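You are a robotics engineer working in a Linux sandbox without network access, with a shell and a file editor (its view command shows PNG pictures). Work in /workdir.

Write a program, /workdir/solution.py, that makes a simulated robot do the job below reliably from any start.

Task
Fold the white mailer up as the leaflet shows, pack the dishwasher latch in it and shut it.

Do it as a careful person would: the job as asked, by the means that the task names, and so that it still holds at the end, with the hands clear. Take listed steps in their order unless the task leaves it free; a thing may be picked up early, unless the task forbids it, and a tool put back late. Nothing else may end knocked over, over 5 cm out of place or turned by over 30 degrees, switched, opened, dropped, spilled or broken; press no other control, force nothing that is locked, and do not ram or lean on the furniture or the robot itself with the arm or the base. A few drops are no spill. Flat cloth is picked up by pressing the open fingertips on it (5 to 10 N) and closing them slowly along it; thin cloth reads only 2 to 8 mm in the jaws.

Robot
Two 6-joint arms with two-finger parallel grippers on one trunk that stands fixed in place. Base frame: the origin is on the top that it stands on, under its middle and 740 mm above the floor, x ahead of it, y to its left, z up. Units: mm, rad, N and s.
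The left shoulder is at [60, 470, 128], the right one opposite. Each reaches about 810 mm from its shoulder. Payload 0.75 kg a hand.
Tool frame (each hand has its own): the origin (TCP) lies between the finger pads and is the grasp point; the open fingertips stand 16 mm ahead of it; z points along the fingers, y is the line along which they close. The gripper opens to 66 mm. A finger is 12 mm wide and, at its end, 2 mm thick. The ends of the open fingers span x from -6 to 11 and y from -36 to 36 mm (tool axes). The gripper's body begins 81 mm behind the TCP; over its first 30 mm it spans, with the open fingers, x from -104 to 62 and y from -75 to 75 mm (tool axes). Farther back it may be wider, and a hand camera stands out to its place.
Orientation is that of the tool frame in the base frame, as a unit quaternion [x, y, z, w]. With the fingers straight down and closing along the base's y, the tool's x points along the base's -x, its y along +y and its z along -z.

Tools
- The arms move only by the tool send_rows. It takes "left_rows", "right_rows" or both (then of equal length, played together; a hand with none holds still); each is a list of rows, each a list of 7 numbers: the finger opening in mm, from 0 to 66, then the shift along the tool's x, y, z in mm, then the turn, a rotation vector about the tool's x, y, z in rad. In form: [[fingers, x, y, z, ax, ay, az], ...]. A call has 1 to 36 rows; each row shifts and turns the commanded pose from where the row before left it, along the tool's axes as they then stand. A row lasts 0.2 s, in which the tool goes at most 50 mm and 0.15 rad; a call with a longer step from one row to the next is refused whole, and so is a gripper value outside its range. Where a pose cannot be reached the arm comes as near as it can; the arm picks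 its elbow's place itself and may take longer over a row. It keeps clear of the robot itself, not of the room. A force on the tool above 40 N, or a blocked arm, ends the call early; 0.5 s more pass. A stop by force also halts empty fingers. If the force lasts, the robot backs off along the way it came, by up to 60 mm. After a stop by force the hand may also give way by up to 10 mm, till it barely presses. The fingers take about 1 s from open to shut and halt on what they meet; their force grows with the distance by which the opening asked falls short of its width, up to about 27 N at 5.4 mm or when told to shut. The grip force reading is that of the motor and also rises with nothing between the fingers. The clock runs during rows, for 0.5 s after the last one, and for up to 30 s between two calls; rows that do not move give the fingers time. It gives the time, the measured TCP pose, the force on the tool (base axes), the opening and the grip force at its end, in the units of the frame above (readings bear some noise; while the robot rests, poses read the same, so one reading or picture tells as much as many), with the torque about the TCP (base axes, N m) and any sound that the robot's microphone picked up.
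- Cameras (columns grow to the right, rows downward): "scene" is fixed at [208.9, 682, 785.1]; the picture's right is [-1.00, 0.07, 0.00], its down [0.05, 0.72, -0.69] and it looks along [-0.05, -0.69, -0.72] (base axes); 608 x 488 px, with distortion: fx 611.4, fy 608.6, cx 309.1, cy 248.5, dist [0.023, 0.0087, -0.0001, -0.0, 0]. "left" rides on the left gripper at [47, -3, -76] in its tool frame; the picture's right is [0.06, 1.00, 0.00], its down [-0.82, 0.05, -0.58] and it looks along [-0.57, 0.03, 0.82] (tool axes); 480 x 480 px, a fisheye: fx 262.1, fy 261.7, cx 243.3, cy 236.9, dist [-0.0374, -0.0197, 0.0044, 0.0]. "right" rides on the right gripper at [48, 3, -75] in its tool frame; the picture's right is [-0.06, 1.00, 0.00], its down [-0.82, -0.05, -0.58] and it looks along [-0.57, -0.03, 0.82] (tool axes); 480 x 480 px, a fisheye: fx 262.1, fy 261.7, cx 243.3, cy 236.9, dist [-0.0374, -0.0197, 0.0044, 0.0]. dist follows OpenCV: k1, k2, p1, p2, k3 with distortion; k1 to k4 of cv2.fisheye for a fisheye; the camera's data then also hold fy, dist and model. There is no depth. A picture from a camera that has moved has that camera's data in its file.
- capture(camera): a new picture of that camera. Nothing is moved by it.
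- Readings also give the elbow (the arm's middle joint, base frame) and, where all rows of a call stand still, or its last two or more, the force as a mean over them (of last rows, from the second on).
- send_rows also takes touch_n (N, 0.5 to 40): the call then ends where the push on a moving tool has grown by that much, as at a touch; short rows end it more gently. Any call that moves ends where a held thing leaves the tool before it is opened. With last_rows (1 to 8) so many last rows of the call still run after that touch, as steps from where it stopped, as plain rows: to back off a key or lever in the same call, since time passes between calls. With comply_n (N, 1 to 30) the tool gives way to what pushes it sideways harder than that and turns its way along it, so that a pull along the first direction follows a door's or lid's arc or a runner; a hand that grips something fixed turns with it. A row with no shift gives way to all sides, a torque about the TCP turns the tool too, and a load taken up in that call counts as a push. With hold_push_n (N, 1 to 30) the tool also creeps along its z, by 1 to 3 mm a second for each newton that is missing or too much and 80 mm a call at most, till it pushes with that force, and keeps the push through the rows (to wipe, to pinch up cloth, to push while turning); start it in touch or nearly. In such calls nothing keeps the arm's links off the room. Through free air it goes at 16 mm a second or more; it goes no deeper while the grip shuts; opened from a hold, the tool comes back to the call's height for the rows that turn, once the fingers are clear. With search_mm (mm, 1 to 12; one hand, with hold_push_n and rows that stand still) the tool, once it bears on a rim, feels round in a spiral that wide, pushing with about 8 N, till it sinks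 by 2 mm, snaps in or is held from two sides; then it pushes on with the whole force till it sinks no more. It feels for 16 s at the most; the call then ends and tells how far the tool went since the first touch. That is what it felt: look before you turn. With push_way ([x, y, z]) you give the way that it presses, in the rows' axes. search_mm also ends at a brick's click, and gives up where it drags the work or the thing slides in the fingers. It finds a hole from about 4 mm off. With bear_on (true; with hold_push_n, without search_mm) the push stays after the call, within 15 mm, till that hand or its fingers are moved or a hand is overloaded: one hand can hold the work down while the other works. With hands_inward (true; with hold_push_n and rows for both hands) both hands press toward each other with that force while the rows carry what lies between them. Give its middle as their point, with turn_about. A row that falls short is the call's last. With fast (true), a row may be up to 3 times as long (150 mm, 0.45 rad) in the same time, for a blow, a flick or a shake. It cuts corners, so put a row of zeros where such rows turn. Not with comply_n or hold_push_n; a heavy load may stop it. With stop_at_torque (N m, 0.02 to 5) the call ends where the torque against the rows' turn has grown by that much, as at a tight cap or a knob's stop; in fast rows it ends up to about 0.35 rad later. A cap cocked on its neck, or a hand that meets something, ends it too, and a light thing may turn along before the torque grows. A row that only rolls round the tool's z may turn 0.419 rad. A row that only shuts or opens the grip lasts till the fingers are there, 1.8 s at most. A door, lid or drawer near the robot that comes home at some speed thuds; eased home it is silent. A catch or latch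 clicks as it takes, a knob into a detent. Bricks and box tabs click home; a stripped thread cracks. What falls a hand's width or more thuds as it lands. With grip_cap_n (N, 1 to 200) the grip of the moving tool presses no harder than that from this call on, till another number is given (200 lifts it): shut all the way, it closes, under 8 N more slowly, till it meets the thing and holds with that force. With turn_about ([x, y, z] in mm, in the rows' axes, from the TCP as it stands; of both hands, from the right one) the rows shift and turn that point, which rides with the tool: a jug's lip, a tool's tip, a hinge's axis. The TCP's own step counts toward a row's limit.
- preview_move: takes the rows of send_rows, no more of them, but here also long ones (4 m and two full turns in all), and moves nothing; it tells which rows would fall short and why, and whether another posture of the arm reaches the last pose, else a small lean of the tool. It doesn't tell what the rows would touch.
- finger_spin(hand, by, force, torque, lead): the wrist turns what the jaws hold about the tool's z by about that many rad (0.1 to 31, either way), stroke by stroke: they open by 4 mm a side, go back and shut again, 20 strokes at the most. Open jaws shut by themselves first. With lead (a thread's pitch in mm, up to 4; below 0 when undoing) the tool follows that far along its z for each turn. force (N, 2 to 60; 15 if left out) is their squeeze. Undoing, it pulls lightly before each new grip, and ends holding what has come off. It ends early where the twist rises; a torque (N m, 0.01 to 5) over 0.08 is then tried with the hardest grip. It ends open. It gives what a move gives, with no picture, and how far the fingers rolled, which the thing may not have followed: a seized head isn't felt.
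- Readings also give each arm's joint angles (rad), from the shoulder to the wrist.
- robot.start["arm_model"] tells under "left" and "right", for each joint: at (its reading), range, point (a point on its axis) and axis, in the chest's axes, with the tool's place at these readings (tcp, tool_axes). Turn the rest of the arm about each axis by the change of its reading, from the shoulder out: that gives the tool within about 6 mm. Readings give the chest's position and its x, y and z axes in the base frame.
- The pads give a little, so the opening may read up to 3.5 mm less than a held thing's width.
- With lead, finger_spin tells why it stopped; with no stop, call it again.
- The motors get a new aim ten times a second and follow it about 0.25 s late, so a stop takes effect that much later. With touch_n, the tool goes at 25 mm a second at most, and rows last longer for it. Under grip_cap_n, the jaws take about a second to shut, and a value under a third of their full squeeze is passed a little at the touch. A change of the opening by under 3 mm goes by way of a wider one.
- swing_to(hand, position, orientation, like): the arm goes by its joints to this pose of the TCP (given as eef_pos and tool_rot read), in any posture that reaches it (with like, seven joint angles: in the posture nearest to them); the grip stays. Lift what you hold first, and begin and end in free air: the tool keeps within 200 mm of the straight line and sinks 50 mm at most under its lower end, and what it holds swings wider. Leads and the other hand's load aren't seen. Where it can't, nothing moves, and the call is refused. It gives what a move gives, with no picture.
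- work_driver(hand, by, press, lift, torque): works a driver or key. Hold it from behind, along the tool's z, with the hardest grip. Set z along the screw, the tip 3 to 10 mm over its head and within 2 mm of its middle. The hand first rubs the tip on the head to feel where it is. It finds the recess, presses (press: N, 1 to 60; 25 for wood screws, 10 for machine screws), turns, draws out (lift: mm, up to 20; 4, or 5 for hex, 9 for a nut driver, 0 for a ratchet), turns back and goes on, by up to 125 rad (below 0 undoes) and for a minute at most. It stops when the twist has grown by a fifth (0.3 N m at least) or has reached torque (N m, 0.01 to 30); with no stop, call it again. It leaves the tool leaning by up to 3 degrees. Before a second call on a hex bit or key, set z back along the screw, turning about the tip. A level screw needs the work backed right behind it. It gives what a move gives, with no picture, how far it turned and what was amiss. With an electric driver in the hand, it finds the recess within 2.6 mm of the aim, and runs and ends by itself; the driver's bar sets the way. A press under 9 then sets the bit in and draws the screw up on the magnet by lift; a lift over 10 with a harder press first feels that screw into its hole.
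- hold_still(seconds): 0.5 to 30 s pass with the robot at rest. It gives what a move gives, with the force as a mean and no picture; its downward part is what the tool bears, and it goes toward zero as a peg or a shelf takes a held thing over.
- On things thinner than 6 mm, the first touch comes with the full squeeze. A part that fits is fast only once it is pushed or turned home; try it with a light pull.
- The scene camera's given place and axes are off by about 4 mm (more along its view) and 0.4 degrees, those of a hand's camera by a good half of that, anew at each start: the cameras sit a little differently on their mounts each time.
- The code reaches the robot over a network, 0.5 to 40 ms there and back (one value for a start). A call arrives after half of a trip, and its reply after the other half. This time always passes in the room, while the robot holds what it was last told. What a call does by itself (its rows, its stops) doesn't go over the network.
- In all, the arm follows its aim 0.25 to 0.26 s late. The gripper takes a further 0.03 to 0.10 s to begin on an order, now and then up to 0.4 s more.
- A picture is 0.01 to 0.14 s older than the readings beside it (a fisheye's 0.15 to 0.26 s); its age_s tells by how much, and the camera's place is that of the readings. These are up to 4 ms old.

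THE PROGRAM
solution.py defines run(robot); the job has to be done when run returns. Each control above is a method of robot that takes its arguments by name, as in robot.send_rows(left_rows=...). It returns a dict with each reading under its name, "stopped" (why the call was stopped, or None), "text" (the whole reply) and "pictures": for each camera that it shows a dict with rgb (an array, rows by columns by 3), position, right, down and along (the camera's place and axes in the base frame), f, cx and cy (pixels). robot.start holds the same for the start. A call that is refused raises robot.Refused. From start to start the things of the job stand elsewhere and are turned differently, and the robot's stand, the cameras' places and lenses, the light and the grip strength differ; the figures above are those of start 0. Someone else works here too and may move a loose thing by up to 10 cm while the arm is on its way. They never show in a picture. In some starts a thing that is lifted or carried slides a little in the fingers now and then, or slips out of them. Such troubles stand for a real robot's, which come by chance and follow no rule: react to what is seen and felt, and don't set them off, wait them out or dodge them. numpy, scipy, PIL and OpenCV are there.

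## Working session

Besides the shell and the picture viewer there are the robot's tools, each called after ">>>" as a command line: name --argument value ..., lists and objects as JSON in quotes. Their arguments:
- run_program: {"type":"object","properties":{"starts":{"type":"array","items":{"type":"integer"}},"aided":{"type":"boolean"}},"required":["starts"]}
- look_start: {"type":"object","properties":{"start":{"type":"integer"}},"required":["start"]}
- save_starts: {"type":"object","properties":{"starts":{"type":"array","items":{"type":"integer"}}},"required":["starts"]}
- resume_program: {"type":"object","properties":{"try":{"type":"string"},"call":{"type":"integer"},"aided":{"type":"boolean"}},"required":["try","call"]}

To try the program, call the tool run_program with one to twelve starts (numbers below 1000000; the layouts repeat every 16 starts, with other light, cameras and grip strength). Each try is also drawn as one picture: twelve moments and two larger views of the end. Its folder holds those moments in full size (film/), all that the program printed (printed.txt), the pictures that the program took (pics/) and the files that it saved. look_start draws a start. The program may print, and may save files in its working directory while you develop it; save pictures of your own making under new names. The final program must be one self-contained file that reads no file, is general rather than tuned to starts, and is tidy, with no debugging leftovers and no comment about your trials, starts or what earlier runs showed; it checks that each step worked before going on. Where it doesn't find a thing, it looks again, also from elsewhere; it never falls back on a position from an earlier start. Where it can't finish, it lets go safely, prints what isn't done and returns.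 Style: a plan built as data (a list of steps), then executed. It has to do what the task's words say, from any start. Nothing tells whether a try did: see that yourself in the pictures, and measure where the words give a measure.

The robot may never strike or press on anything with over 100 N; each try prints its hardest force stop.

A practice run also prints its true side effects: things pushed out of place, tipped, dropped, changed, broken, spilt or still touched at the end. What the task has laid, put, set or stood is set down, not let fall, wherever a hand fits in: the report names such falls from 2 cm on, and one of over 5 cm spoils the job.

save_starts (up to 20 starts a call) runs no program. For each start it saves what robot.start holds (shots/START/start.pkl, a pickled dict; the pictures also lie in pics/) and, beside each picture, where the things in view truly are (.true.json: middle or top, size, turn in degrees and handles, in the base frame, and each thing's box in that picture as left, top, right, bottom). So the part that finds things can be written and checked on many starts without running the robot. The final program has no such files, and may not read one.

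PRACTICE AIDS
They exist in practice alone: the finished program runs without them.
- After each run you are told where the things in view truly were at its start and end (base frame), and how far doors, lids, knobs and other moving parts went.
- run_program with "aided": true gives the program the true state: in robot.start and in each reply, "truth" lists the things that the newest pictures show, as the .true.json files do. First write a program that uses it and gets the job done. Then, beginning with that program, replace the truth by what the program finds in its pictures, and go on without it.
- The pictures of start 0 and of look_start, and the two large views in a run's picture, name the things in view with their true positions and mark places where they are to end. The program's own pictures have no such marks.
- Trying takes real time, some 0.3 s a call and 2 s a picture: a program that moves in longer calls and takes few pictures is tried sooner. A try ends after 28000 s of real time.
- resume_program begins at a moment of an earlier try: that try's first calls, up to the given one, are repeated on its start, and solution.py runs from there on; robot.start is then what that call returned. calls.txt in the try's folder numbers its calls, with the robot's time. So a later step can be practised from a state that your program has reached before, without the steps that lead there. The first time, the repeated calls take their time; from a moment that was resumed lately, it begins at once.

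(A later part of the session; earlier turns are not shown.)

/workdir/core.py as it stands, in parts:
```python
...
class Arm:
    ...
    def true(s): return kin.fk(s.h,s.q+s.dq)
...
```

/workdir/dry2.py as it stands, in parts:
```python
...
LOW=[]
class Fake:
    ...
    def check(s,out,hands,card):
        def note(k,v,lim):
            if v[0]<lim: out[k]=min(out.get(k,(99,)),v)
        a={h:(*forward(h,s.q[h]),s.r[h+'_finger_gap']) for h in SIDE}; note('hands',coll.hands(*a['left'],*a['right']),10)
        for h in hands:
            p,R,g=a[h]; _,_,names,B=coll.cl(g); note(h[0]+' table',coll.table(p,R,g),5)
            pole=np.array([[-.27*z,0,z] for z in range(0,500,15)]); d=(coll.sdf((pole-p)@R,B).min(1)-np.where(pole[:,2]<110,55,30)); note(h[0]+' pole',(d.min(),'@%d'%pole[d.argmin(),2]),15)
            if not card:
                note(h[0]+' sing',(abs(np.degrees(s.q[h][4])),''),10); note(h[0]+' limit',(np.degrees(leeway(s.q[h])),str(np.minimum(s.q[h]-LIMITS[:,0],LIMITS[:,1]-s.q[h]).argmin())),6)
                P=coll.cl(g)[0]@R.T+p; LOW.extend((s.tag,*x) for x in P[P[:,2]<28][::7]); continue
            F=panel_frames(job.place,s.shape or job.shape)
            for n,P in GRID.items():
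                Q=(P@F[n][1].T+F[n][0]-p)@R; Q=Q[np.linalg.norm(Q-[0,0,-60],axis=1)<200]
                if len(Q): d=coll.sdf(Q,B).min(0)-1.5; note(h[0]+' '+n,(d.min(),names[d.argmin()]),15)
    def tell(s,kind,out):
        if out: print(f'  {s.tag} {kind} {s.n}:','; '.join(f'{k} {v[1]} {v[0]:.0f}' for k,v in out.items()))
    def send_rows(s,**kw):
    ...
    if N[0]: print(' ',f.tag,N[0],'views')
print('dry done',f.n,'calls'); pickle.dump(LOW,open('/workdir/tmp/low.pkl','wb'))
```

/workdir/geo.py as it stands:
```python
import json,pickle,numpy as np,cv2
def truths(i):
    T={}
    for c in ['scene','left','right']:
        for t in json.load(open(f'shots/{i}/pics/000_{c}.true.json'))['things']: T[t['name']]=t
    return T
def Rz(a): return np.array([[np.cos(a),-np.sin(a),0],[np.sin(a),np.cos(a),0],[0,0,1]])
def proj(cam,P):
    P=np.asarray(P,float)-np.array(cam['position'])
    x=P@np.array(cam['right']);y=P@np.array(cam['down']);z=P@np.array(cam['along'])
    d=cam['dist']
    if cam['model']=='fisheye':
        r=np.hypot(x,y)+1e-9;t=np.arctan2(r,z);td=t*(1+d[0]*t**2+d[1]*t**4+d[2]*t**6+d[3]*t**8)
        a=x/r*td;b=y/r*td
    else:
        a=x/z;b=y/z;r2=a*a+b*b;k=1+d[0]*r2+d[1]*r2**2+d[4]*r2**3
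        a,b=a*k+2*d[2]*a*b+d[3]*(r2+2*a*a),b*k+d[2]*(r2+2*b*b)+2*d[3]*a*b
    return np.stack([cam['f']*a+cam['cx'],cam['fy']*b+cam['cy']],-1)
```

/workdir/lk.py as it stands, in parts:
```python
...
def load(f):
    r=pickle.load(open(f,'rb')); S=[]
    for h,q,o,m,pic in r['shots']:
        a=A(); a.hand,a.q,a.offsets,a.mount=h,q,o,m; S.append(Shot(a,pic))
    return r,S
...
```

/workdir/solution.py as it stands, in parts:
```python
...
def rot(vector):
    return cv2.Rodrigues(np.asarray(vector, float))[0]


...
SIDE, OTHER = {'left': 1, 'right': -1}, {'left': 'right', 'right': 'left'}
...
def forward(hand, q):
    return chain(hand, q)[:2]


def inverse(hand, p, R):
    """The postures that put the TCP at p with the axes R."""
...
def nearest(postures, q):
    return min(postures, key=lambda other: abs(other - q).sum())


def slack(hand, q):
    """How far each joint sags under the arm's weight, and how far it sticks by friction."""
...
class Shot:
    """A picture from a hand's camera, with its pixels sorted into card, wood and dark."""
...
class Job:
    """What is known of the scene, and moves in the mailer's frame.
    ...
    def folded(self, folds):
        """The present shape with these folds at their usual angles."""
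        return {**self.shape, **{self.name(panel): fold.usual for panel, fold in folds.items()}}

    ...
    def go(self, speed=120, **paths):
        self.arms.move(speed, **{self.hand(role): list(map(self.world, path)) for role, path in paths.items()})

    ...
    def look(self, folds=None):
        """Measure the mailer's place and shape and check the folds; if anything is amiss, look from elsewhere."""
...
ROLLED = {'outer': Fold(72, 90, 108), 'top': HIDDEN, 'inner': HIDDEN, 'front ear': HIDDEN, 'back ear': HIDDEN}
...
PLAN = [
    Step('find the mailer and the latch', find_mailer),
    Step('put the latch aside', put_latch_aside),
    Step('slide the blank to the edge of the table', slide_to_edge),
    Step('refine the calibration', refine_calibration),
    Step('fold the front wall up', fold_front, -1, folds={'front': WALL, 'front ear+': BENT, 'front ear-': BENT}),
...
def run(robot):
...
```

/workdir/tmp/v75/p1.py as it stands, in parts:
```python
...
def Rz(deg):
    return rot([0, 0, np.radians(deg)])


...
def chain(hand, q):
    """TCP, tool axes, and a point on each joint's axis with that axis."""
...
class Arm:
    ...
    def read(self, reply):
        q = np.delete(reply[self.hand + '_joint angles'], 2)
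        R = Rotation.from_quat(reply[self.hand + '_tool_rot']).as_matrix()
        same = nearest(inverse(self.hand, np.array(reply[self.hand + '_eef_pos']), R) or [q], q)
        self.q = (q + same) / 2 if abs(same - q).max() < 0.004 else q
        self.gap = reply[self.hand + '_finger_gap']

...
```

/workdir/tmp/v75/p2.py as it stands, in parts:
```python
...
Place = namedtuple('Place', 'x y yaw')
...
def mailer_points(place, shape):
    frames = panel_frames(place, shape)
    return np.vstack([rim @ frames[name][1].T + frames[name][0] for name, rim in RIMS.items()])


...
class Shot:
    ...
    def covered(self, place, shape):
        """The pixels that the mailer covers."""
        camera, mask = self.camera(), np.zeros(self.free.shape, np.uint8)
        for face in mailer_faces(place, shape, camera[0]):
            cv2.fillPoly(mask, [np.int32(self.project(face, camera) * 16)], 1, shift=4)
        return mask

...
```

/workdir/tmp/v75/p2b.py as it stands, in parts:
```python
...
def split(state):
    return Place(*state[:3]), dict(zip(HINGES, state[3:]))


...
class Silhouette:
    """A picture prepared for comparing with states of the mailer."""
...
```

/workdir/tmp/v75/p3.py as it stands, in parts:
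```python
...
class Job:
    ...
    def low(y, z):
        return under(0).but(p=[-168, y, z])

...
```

View /workdir/tmp/a.png

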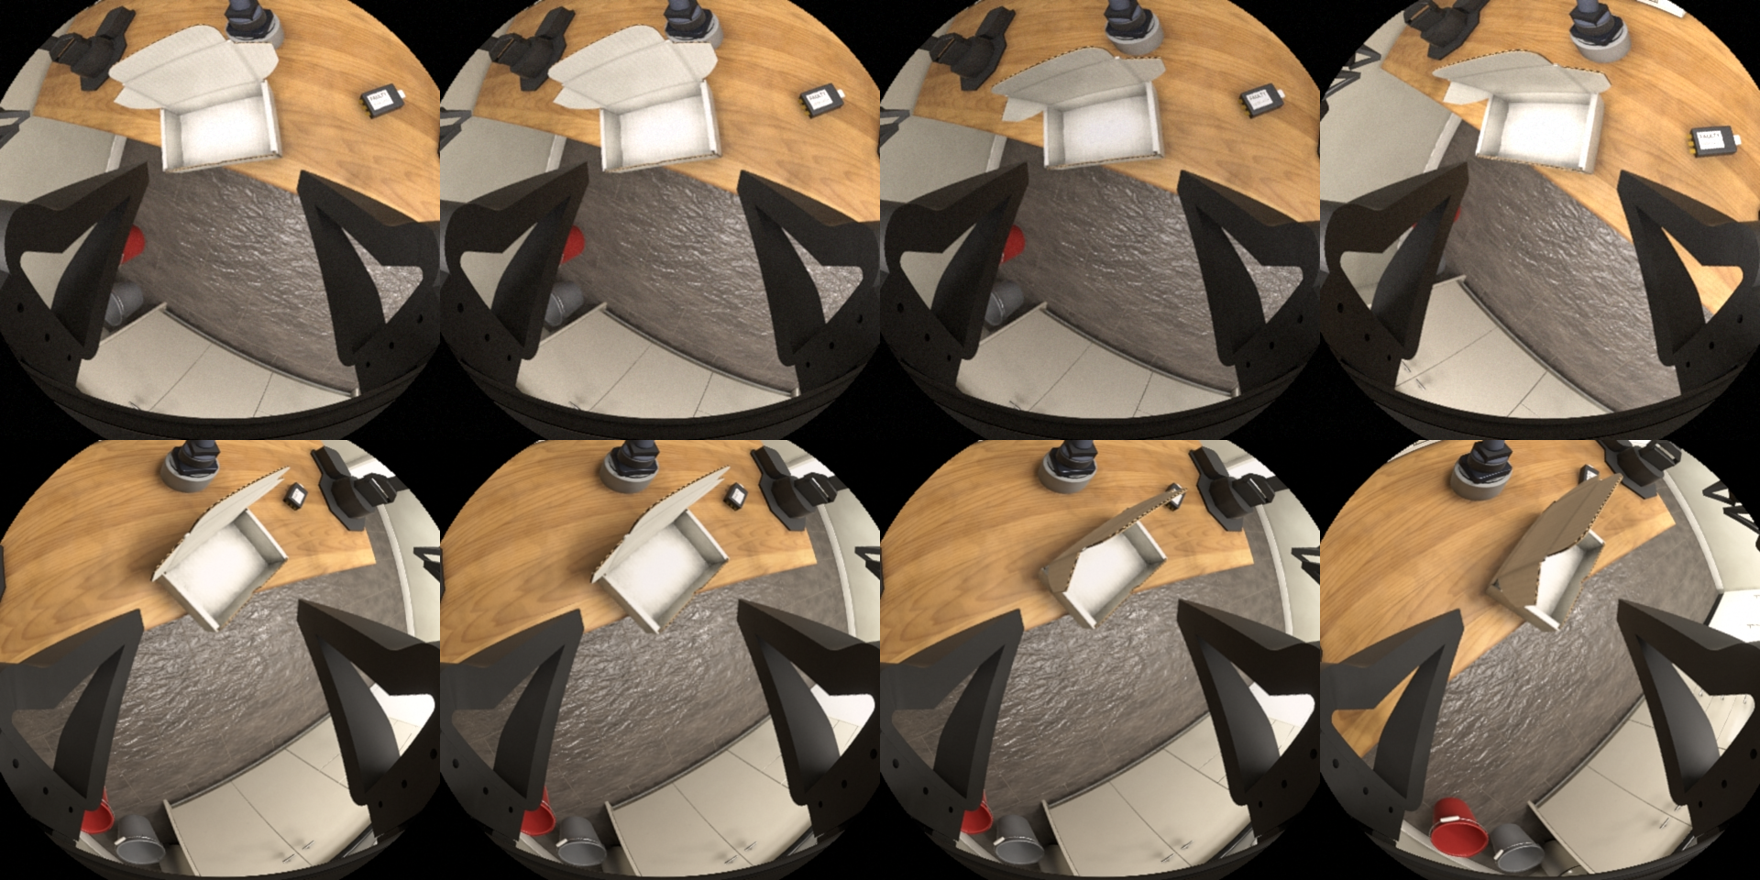

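```bash
cd /workdir; sed -n 135,212p src/p2.py; ls runs/075_start84/pics | tr '\n' ' ' | cut -c1-600
```

```text
        pale = (free > 0) & (warmth < 0.4 * warm)
        self.light = green / (np.percentile(green[pale], 95) if pale.any() else 255)
        lit = self.free * np.clip((self.light - 0.3) / 0.08, 0, 1)
        self.wood = np.clip((warmth / warm - 0.6) / 0.2 + 0.5, 0, 1) * self.free * (red > 55) * (green > 0.5 * red)
        self.card = lit * (1 - self.wood)
        self.dark = (self.free - lit) * (1 - self.wood)

    def camera(self, offsets=None, mount=None):
        """Place and axes of the camera, by the arm's calibration or a trial one."""
        if offsets is None:
            offsets, mount = self.arm.offsets, self.arm.mount
        p, R = forward(self.arm.hand, self.q + offsets)
        return p + R @ (self.given[0] + mount[:3]), R @ rot(mount[3:]) @ self.given[1]

    def project(self, points, camera):
        x, y, z = np.moveaxis((points - camera[0]) @ camera[1], -1, 0)
        r = np.hypot(x, y) + 1e-9
        angle = np.minimum(np.arctan2(r, z), 1.4)
        k = angle * np.polyval([*self.lens['dist'][3::-1], 1], angle ** 2) / r
        return np.stack([self.lens['f'] * x * k + self.lens['cx'], self.lens['fy'] * y * k + self.lens['cy']], -1)

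    def from_above(self, image, xs, ys, z=0):
        """The image laid on a level grid; rows run along x."""
        x, y = np.meshgrid(xs, ys, indexing='ij')
        return sample(image, self.project(np.stack([x, y, np.full(x.shape, z)], -1), self.camera()))

    def covered(self, place, shape):
        """The pixels that the mailer covers."""
        camera, mask = self.camera(), np.zeros(self.free.shape, np.uint8)
        for face in mailer_faces(place, shape, camera[0]):
            cv2.fillPoly(mask, [np.int32(self.project(face, camera) * 16)], 1, shift=4)
        return mask

    def ground(self):
        """x and y of the point at table height that each pixel looks at."""
        v, u = np.indices(self.free.shape)
        a, b = (u - self.lens['cx']) / self.lens['f'], (v - self.lens['cy']) / self.lens['fy']
        r = np.hypot(a, b) + 1e-9
        angles = np.linspace(0, 1.4, 100)
        angle = np.interp(r, angles * np.polyval([*self.lens['dist'][3::-1], 1], angles ** 2), angles)
        p, R = self.camera()
        rays = np.stack([a / r * np.sin(angle), b / r * np.sin(angle), np.cos(angle)], -1) @ R.T
        reach = p[2] / np.maximum(-rays[..., 2], 1e-3)
        return p[0] + rays[..., 0] * reach, p[1] + rays[..., 1] * reach


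def search(shot, evidence, outlines, cell, z, yaws, zone=WORKTOP):
    """Where in the zone the outlines best have evidence inside and none round them: (share, place)."""
    xs, ys = (np.arange(low, high, cell) for low, high in zone)
    half = int(max(np.linalg.norm(outline, axis=1).max() for outline in outlines) / cell) + 5
    grid = shot.from_above(evidence, *(np.pad(v, half, 'reflect', reflect_type='odd') for v in (xs, ys)), z)
    best = (-1, None)
    for yaw in yaws:
        inside = np.zeros((2 * half + 1,) * 2, np.uint8)
        for outline in outlines:
            cv2.fillPoly(inside, [np.int32(((outline @ Rz(yaw)[:2, :2].T)[:, ::-1] / cell + half) * 16)], 1, shift=4)
        kernel = np.ones((7, 7), np.uint8)
        band, ring = inside - 0.8 * cv2.erode(inside, kernel), cv2.dilate(inside, kernel) - inside
        template = np.float32(band / band.sum() - ring / ring.sum()) / 2
        _, share, _, (j, i) = cv2.minMaxLoc(cv2.matchTemplate(grid, template, cv2.TM_CCORR))
        if share > best[0]:
            best = share, Place(xs[i], ys[j], yaw)
    return best


def search_blank(shot):
    return search(shot, shot.card - shot.wood, [panel.outline for panel in PANELS.values()], 6., CARD,
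                  range(-180, 180, 5))


def search_latch(shot, near=None, within=110, ignored=0):
    """The latch's dark body, anywhere on the table or, more finely, near a place."""
    evidence = shot.free * (2 * (1 - shot.wood) * (1 - ignored) * np.clip((0.7 - shot.light) / 0.1, 0, 1) - 1)
    if near is None:
        return search(shot, evidence, [LATCH], 3., LATCH_HEIGHT / 2, range(-135, 45, 10), LEFT_PART)
    return search(shot, evidence, [LATCH], 1.5, LATCH_HEIGHT, range(-135, 45, 3),
                  [(v - within, v + within) for v in near[:2]])

000_left.json 000_left.png 000_right.json 000_right.png 000_scene.json 000_scene.png 004_left.json 004_left.png 005_right.json 005_right.png 010_left.json 010_left.png 014_left.json 014_left.png 017_left.json 017_left.png 021_left.json 021_left.png 024_left.json 024_left.png 028_left.json 028_left.png 031_left.json 031_left.png 035_left.json 035_left.png 038_left.json 038_left.png 042_left.json 042_left.png 047_right.json 047_right.png 052_right.json 052_right.png 057_right.json 057_right.png 062_right.json 062_right.png 068_right.json 068_right.png 072_right.json 072_right.png 075_right.json 
```

View /workdir/runs/075_start84/film.png

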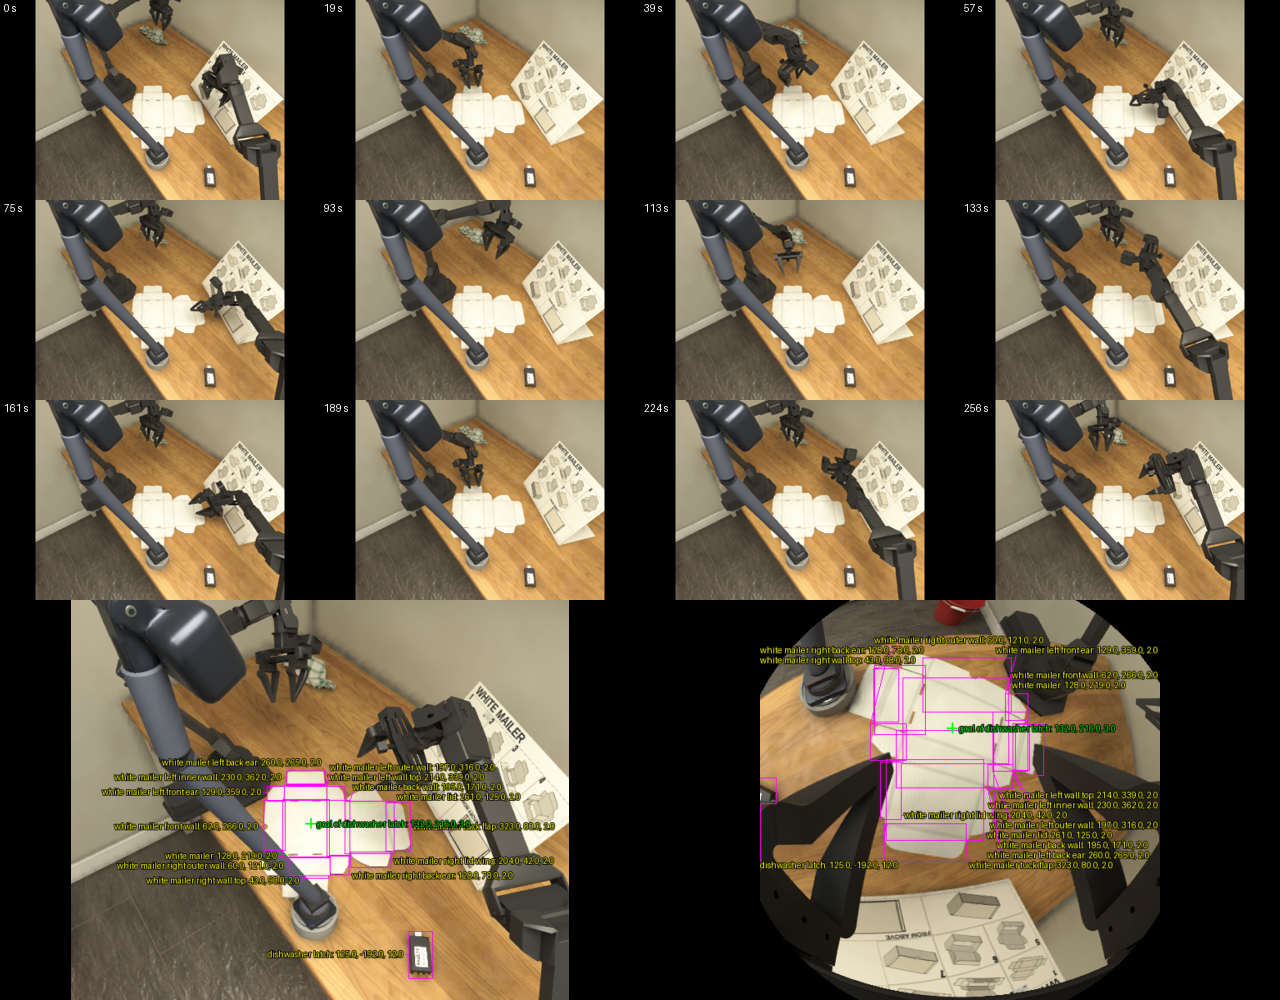

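```bash
cd /workdir; python3 - <<'E'
import json,glob
for f in glob.glob('shots/4/pics/*.true.json'):
    d=json.load(open(f)); d=d if isinstance(d,list) else d.get('things',d)
    for t in d:
        if 'leaflet' in t['name'] or not ('mailer' in t['name'] or 'latch' in t['name']): print(f[-22:],t)
E
python3 - <<'E'
from PIL import Image
import numpy as np,json,cv2
# top view of the table from the first survey pictures
ims=[]
for k in ('000_scene','004_left','005_right'):
    d='/workdir/runs/075_start84/pics/'; j=json.load(open(d+k+'.json')); im=np.array(Image.open(d+k+'.png').convert('RGB'))
    x,y=np.meshgrid(np.arange(750,-200,-1.6),np.arange(600,-600,-2.),indexing='ij'); P=np.stack([x,y,0*x],-1)-j['position']
    a,b,c=(P@np.array(j[n]) for n in('right','down','along'))
    if j.get('model')=='fisheye':
        r=np.hypot(a,b); t=np.minimum(np.arctan2(r,c),1.5); kk=t*np.polyval([*j['dist'][3::-1],1],t*t)/r
    else: kk=1/np.maximum(c,1)
    o=cv2.remap(im,np.float32(j['f']*a*kk+j['cx']),np.float32(j['fy']*b*kk+j['cy']),cv2.INTER_LINEAR)
    for X in range(-100,701,100): r=int((750-X)/1.6); o[r,::3]=(255,0,0); cv2.putText(o,str(X),(2,r),0,.4,(0,255,255))
    for Y in range(-500,501,100): c=int((600-Y)/2); o[::3,c]=(255,0,0); cv2.putText(o,str(Y),(c,12),0,.4,(0,255,255))
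    ims.append(o)
Image.fromarray(np.hstack(ims)).save('/workdir/tmp/a.png')
E
```

```text
cs/000_scene.true.json {'name': 'mailer leaflet', 'centre': [459.0, 30.0, 133.0], 'size': [420.0, 193.0, 265.0], 'yaw': -106.0, 'tilt': 0, 'foot_top_z': [0.0, 265.0], 'box': [280, 168, 388, 286]}
cs/000_right.true.json {'name': 'mailer leaflet', 'centre': [459.0, 30.0, 133.0], 'size': [420.0, 193.0, 265.0], 'yaw': -106.0, 'tilt': 0, 'foot_top_z': [0.0, 265.0], 'box': [404, 67, 519, 232]}
ics/000_left.true.json {'name': 'mailer leaflet', 'centre': [459.0, 30.0, 133.0], 'size': [420.0, 193.0, 265.0], 'yaw': -106.0, 'tilt': 0, 'foot_top_z': [0.0, 265.0], 'box': [-26, 89, 166, 368]}
```

View /workdir/tmp/a.png

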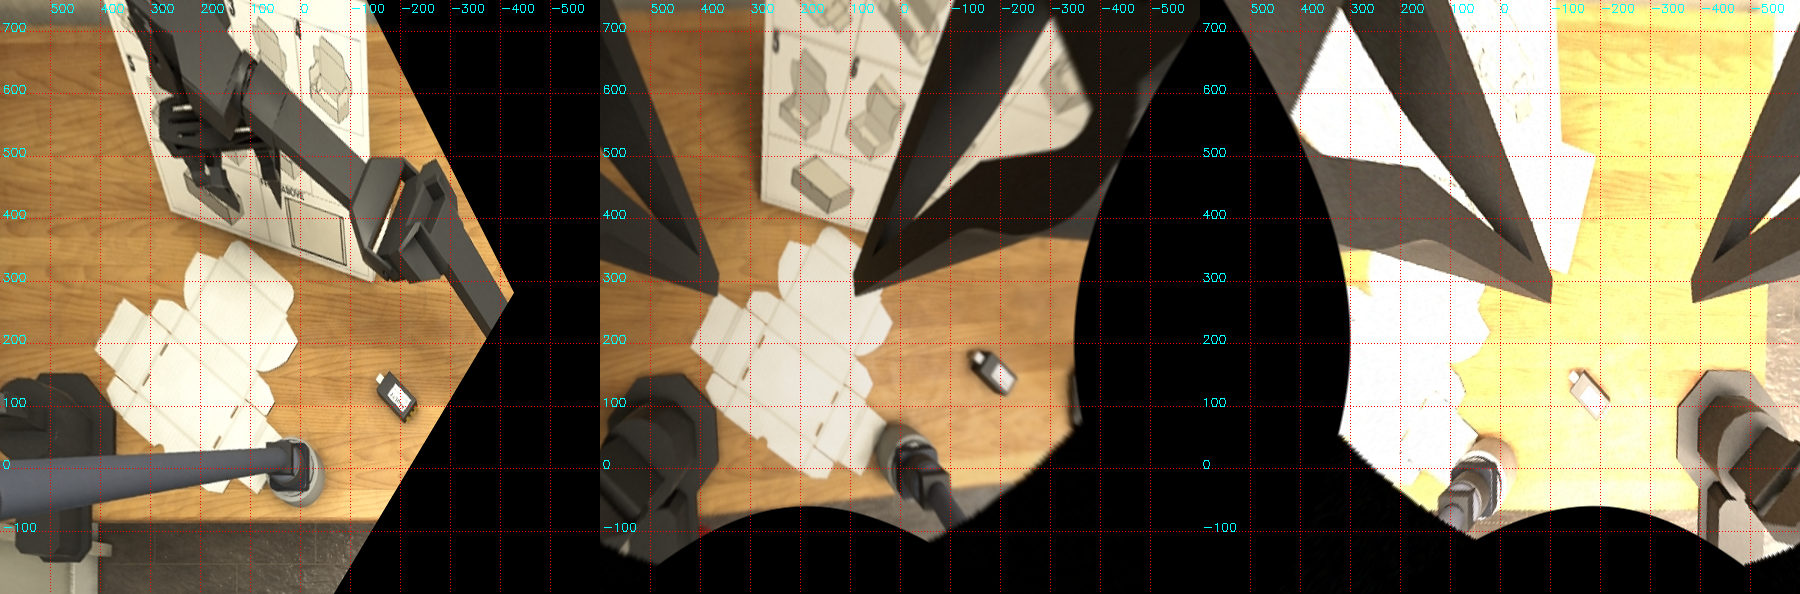

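```bash
cd /workdir; python3 - <<'E'
s=open('dry2.py').read()
s=s.replace("    def tell(s,kind,out):\n        if out: print","    def tell(s,kind,out):\n        if 0: print")
s=s.replace("        for h in hands:\n            p,R,g=a[h];","""        for h in hands:
            p,R,g=a[h]; W=np.vstack([coll.cl(g)[0]@R.T+p]); pts=chain(h,s.q[h])[2]; A=np.linspace(pts[2],pts[3],8)
            for m in (1,-1):
                d=min(leaf(W*[1,m,1]).min(),leaf(A*[1,m,1]).min()-40); k=(s.tag,m,'swing' if card else 'rows',h[0]); LEAF[k]=min(LEAF.get(k,999),d)
                k=(s.tag,m,'card',''); LEAF[k]=min(LEAF.get(k,999),leaf(mailer_points(job.place,job.shape)*[1,m,1]).min())
            p,R,g=a[h];""")
s=s.replace("LOW=[]","""LOW=[]; LEAF={}
def leaf(P):
    Q=(P-[459,30,0])@Rz(-16); n=np.array([265,96.5])/282
    d=np.stack([(abs(Q[:,0])-96.5)*n[0]+Q[:,2]*n[1],abs(Q[:,1])-210,Q[:,2]-265],1)
    return np.linalg.norm(np.maximum(d,0),axis=1)+np.minimum(d.max(1),0)""")
s=s.replace("print('dry done',f.n,'calls'); pickle.dump(LOW,open('/workdir/tmp/low.pkl','wb'))","""for tag in dict.fromkeys(k[0] for k in LEAF): print(tag.ljust(22),' || '.join(' '.join(f'{k[2]}{k[3]} {v:.0f}' for k,v in LEAF.items() if k[:2]==(tag,m) and v<20).ljust(55) for m in (1,-1)))""")
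open('dry4.py','w').write(s)
E
python3 dry4.py 12 269
```

```text
  0 _fm 18 views
  3 refine_calibration 9 views
0 _fm                  swingl -63                                              || swingl -48                                             
1 put_latch_aside                                                              ||                                                        
2 slide_to_edge        card -11 rowsl 17                                       || rowsl -2                                               
3 refine_calibration   card -4 swingl -69                                      || swingl -69                                             
4 fold_front           card -4 swingr -19 rowsr -48                            || rowsr -50                                              
5 move_mailer          card -13 swingr -18 rowsr -28                           || card 11                                                
6 fold_back            card -13 swingl 5 rowsr -38                             || card 11 swingl -29 rowsr -7                            
7 move_mailer          card -13 swingr -23 rowsr -28                           || card -7                                                
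8 fold_ears            card 14 swingl -51 rowsl -67                            || card -7 swingl -49 rowsl -76                           
9 crease_side          swingr 14 card 18 rowsr 9 swingl -28 rowsl -39          || card -7 swingl -52 rowsl -67                           
10 roll_side_over      swingl -8 rowsl -30                                     || swingl -36 rowsl -58                                   
11 lock_tabs                                                                   ||                                                        
12 move_mailer         card -11 rowsl -5                                       ||                                                        
13 fold_ears           card -11 swingr -54 rowsr -63                           || swingl 20 swingr -22 rowsr -39                         
14 crease_side         card -11 swingr -10 rowsr -49                           || swingl -4 swingr 3 rowsr -7                            
15 roll_side_over      swingr -12 card 0 rowsr -50                             || swingl 20 rowsr 2                                      
16 lock_tabs                                                                   ||                                                        
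17 fold_wing           swingr -41 rowsr -36                                    || swingl 14 swingr -30                                   
18 move_mailer                                                                 || rowsl 18                                               
19 fold_wing           swingr 18 swingl -26                                    || swingl -36 rowsl -30                                   
20 pack_latch                                                                  || swingl -17 rowsl -17                                   
21 crease_lid          swingr -25 rowsr -42                                    || swingl -36 rowsl -36 rowsr -28                         
22 shut_lid            swingr -10                                              || swingl -36 rowsl -36                                   
```

```bash
cd /workdir; cat > replay.py <<'E'
"""replay.py RUNDIR: rerun a final-build try on its recorded pictures (fake kinematics); dumps each look"""
import sys,pickle,glob,json,os,numpy as np
from PIL import Image
D=sys.argv[1]; exec(open(D+'/solution.py').read())
S=pickle.load(open('/workdir/shots/12/start.pkl','rb')); MOUNT={}
for h in SIDE:
    c=S['pictures'][h]; R=Rotation.from_quat(S[h+'_tool_rot']).as_matrix(); A=np.stack([c['right'],c['down'],c['along']],1)
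    MOUNT[h]=R.T@(np.array(c['position'])-S[h+'_eef_pos']),R.T@Rotation.from_matrix(A).as_matrix()
FILES=[f for f in sorted(glob.glob(D+'/pics/*.json')) if not os.path.basename(f).startswith('000')]
class Fake:
    class Refused(Exception): pass
    def __init__(s): s.start=S; s.r=dict(S,text='',heard='click' ,stopped=None); s.q={h:np.delete(S[h+'_joint angles'],2) for h in SIDE}; s.cmd={h:forward(h,s.q[h]) for h in SIDE}
    def set(s,h,near=None):
        sol=inverse(h,*s.cmd[h])
        if not sol: return
        q=nearest(sol,s.q[h] if near is None else near); q=q+slack(h,q)[0]; s.q[h]=q; p,R=forward(h,q)
        s.r[h+'_eef_pos']=p.tolist(); s.r[h+'_tool_rot']=Rotation.from_matrix(R).as_quat().tolist(); s.r[h+'_joint angles']=np.insert(q,2,0).tolist()
    def send_rows(s,**kw):
        for h in SIDE:
            for r in kw.get(h+'_rows',[]):
                p,R=s.cmd[h]; s.cmd[h]=(p+R@r[1:4],R@rot(r[4:])); s.set(h); s.r[h+'_finger_gap']=r[0]
        return dict(s.r)
    def swing_to(s,hand,position,orientation,like):
        s.cmd[hand]=(np.array(position),Rotation.from_quat(orientation).as_matrix()); s.set(hand,np.delete(like,2)); return dict(s.r)
    def hold_still(s,seconds): return dict(s.r)
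def shots(job,*hands):
    out=[]
    for h in hands:
        f=FILES.pop(0); assert h in os.path.basename(f),(h,f); c=json.load(open(f)); c['rgb']=np.array(Image.open(f[:-4]+'png').convert('RGB')); c['position']=np.array(c['position'])
        R=Rotation.from_matrix(np.stack([c['right'],c['down'],c['along']],1)).as_matrix()@MOUNT[h][1].T; arm=job.arms.arm[h]
        q=nearest(inverse(h,c['position']-R@MOUNT[h][0],R),arm.q)
        if abs(q-arm.q).max()>.06: print('  differs',f[-14:],np.round(q-arm.q,2))
        arm.q=q; out.append(Shot(arm,c)); LAST[0]=os.path.basename(f)[:3]
    return out
LAST=['']; Job.shots=shots; require_latch_held=lambda job:None
Job.hold_down=lambda job,role,pose,force=25: job.go(**{role:[pose]})
_track=track; _lik=likeness; Q=[0]
def likeness(*a): Q[0]=_lik(*a); return Q[0]
def track(shots,edge,place,*g):
    pickle.dump(dict(place=tuple(place),guesses=g,edge=edge,shots=[(s.arm.hand,s.q,s.arm.offsets,s.arm.mount,s.lens) for s in shots]),open(f'{D}/look{LAST[0]}.pkl','wb'))
    r=_track(shots,edge,place,*g); print(LAST[0],'q%.2f'%Q[0],r and (np.round(r[0],1),{k:round(v) for k,v in r[1].items() if abs(v)>2}),flush=True); return r
_p=perform
def perform(job,step): print('--',step.title,*[np.degrees(a.offsets).round(1) for a in job.arms.arm.values()]*(step.action is fold_front)); _p(job,step)
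_lt=lock_tabs
def _l(job): job.shape=job.expected=job.folded(ROLLED); job.look()
PLAN[:]=[s._replace(action=_l) if s.action is lock_tabs else s for s in PLAN]
run(Fake())
E
timeout 560 python3 replay.py runs/075_start92 2>&1 | cut -c1-330 | tail -50; grep -n -B3 -A2 -i refus runs/075_start84/calls.txt | head -20
```

```text
-- find the mailer and the latch
-- put the latch aside
-- slide the blank to the edge of the table
115 q0.99 (array([ 200.6, -166.4,    3. ]), {})
-- refine the calibration
  differs /120_left.json [-0.    0.01 -0.    0.07 -0.   -0.07]
-- fold the front wall up [ 0.7 -0.   0.1 -0.2 -1.9  0.4] [-1.1 -0.2  0.2  2.1  0.6 -1.1]
175 q0.98 (array([ 1.951e+02, -1.676e+02, -1.000e-01]), {'front': 85, 'front ear+': -13, 'front ear-': -11})
-- turn the lid to the right hand
191 q0.98 (array([ 232.6, -108.8,   40. ]), {'front': 89, 'front ear+': -13, 'front ear-': -11})
-- fold the back wall up
226 q0.98 (array([ 231.2, -103.6,   40.2]), {'front': 90, 'back': 83, 'front ear+': -12, 'front ear-': -11})
-- turn the left side to the hands
243 q0.98 (array([ 212.5, -113.1,  -24.5]), {'front': 90, 'back': 81, 'front ear+': -12, 'front ear-': -11})
-- fold the left ears in
271 q0.98 (array([ 211.7, -113.6,  -24.7]), {'front': 85, 'back': 83, 'front ear+': 72, 'back ear+': 91, 'front ear-': -11, 'wing-': 2})
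-- crease the left wall
300 q0.98 (array([ 209.1, -117.2,  -25. ]), {'front': 82, 'back': 80, 'front ear+': 73, 'back ear+': 91, 'outer+': 18, 'top+': 59, 'front ear-': -11, 'outer-': 3, 'wing-': 3})
-- roll the left wall over
335 q0.98 (array([ 208. , -117.4,  -25.1]), {'front': 82, 'back': 84, 'front ear+': 83, 'back ear+': 82, 'outer+': 88, 'top+': 89, 'inner+': 88, 'front ear-': -11, 'outer-': 3, 'wing-': 4})
-- lock the left wall
346 q0.98 (array([ 207.6, -118.3,  -25.1]), {'front': 83, 'back': 85, 'front ear+': 90, 'back ear+': 90, 'outer+': 89, 'top+': 89, 'inner+': 89, 'front ear-': -11, 'outer-': 3, 'wing-': 4})
-- turn the right side to the hands
362 q0.98 (array([215.1,  -4.8,  24.4]), {'front': 84, 'back': 84, 'front ear+': 90, 'back ear+': 90, 'outer+': 88, 'top+': 89, 'inner+': 89, 'front ear-': -11, 'outer-': 2, 'wing-': 4})
-- fold the right ears in
389 q0.97 (array([214.8,  -2.2,  24.7]), {'front': 85, 'back': 87, 'front ear+': 90, 'back ear+': 90, 'outer+': 88, 'top+': 89, 'inner+': 89, 'front ear-': 78, 'back ear-': 98, 'outer-': 3, 'wing-': 6})
-- crease the right wall
418 q0.97 (array([2.14e+02, 1.00e-01, 2.51e+01]), {'front': 85, 'back': 87, 'front ear+': 90, 'back ear+': 90, 'outer+': 88, 'top+': 89, 'inner+': 89, 'front ear-': 78, 'back ear-': 98, 'outer-': 21, 'top-': 56, 'wing-': 6})
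-- roll the right wall over
465 q0.97 (array([213. ,   1.1,  25. ]), {'front': 88, 'back': 87, 'tuck': 2, 'front ear+': 89, 'back ear+': 89, 'outer+': 88, 'top+': 89, 'inner+': 89, 'front ear-': 70, 'back ear-': 89, 'outer-': 89, 'top-': 90, 'inner-': 88, 'wing-': 6})
-- lock the right wall
470 q0.97 (array([213.3,   1.4,  25. ]), {'front': 89, 'back': 87, 'tuck': 2, 'front ear+': 89, 'back ear+': 89, 'outer+': 88, 'top+': 90, 'inner+': 89, 'front ear-': 90, 'back ear-': 90, 'outer-': 89, 'top-': 89, 'inner-': 89, 'wing-': 6})
-- fold the right wing in
492 q0.69 None
497 q0.73 None
502 q0.64 None
Trying to fold the right wing in: the mailer is not seen.
511 q0.66 None
516 q0.72 None
521 q0.58 None
Trying to fold the right wing in: the mailer is not seen.
531 q0.66 None
536 q0.72 None
541 q0.59 None
Trying to fold the right wing in: the mailer is not seen.
Not done: fold the right wing in; turn the left side to the hands; fold the left wing in; pack the latch; crease the lid; shut the lid
```

```bash
cd /workdir; cat > t25.py <<'E'
"""t25.py look.pkl...: tracker on saved looks, with overlay"""
import sys,pickle,numpy as np
from PIL import Image
exec(''.join(open(f'/workdir/src/{f}.py').read() for f in('p1','p2','p2b')))
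class A: pass
def load(f):
    r=pickle.load(open(f,'rb')); out=[]
    for h,q,o,m,lens in r['shots']:
        a=A(); a.hand,a.q,a.offsets,a.mount=h,q,o,m; out.append(Shot(a,lens))
    return r,out
_l=likeness; ST=[0,0]
def likeness(v,s): ST[:]=_l(v,s),s; return ST[0]
if __name__=='__main__':
  rows=[]
  for f in sys.argv[1:]:
    r,shots=load(f); track(shots,r['edge'],Place(*r['place']),*r['guesses']); pl,sh=split(ST[1]); print(f[-22:],'q%.2f'%ST[0],np.round(pl,1),{k:round(sh[k]) for k in('back','lid','tuck','wing-','wing+')})
    row=[]
    for s in shots:
        v=Silhouette(s,r['edge']); im=s.lens['rgb'].copy(); m=s.covered(pl,sh); im[(cv2.dilate(m,np.ones((2,2)))>m)]=(255,0,0)
        e=np.uint8(127+127*v.evidence); row+=[im[:260,100:400],np.dstack([e]*3)[:260,100:400]]
    rows.append(np.hstack(row))
  Image.fromarray(np.vstack(rows)).save('tmp/a.png')
E
python3 t25.py runs/075_start92/look{492,497,502}.pkl; python3 - <<'E'
from PIL import Image
import numpy as np
a=np.array(Image.open('/workdir/runs/075_start92/pics/497_right.png').convert('RGB')).astype(float)
for n,(u,v) in dict(lid=(275,90),wing=(222,150),wood=(100,120),shadow=(195,125),wood2=(350,120)).items(): p=a[v-2:v+3,u-2:u+3].mean((0,1)); print(n,p.round(),np.log((p[0]+10)/(p[2]+10)).round(2))
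E
grep -c . runs/075_start84/calls.txt; sed -n 66,76p runs/075_start84/calls.txt
```

```text
75_start92/look492.pkl q0.69 [209.6   5.9  24.1] {'back': 85, 'lid': -2, 'tuck': 2, 'wing-': 68, 'wing+': 1}
75_start92/look497.pkl q0.73 [208.9   5.   24. ] {'back': 87, 'lid': -1, 'tuck': 2, 'wing-': 66, 'wing+': 1}
75_start92/look502.pkl q0.64 [210.7   6.8  24.1] {'back': 89, 'lid': -1, 'tuck': 2, 'wing-': 62, 'wing+': 1}
lid [136. 114.  87.] 0.4
wing [138. 114.  86.] 0.43
wood [195. 143.  89.] 0.72
shadow [132.  98.  66.] 0.63
wood2 [141. 129. 115.] 0.19
216
66 82.3 s hold_still
67 82.3 s capture
68 82.3 s capture
69 84.3 s swing_to
70 85.1 s swing_to
71 85.8 s send_rows
72 86.5 s send_rows
73 88.1 s swing_to
74 89.5 s swing_to
75 90.5 s hold_still
76 90.5 s capture
```

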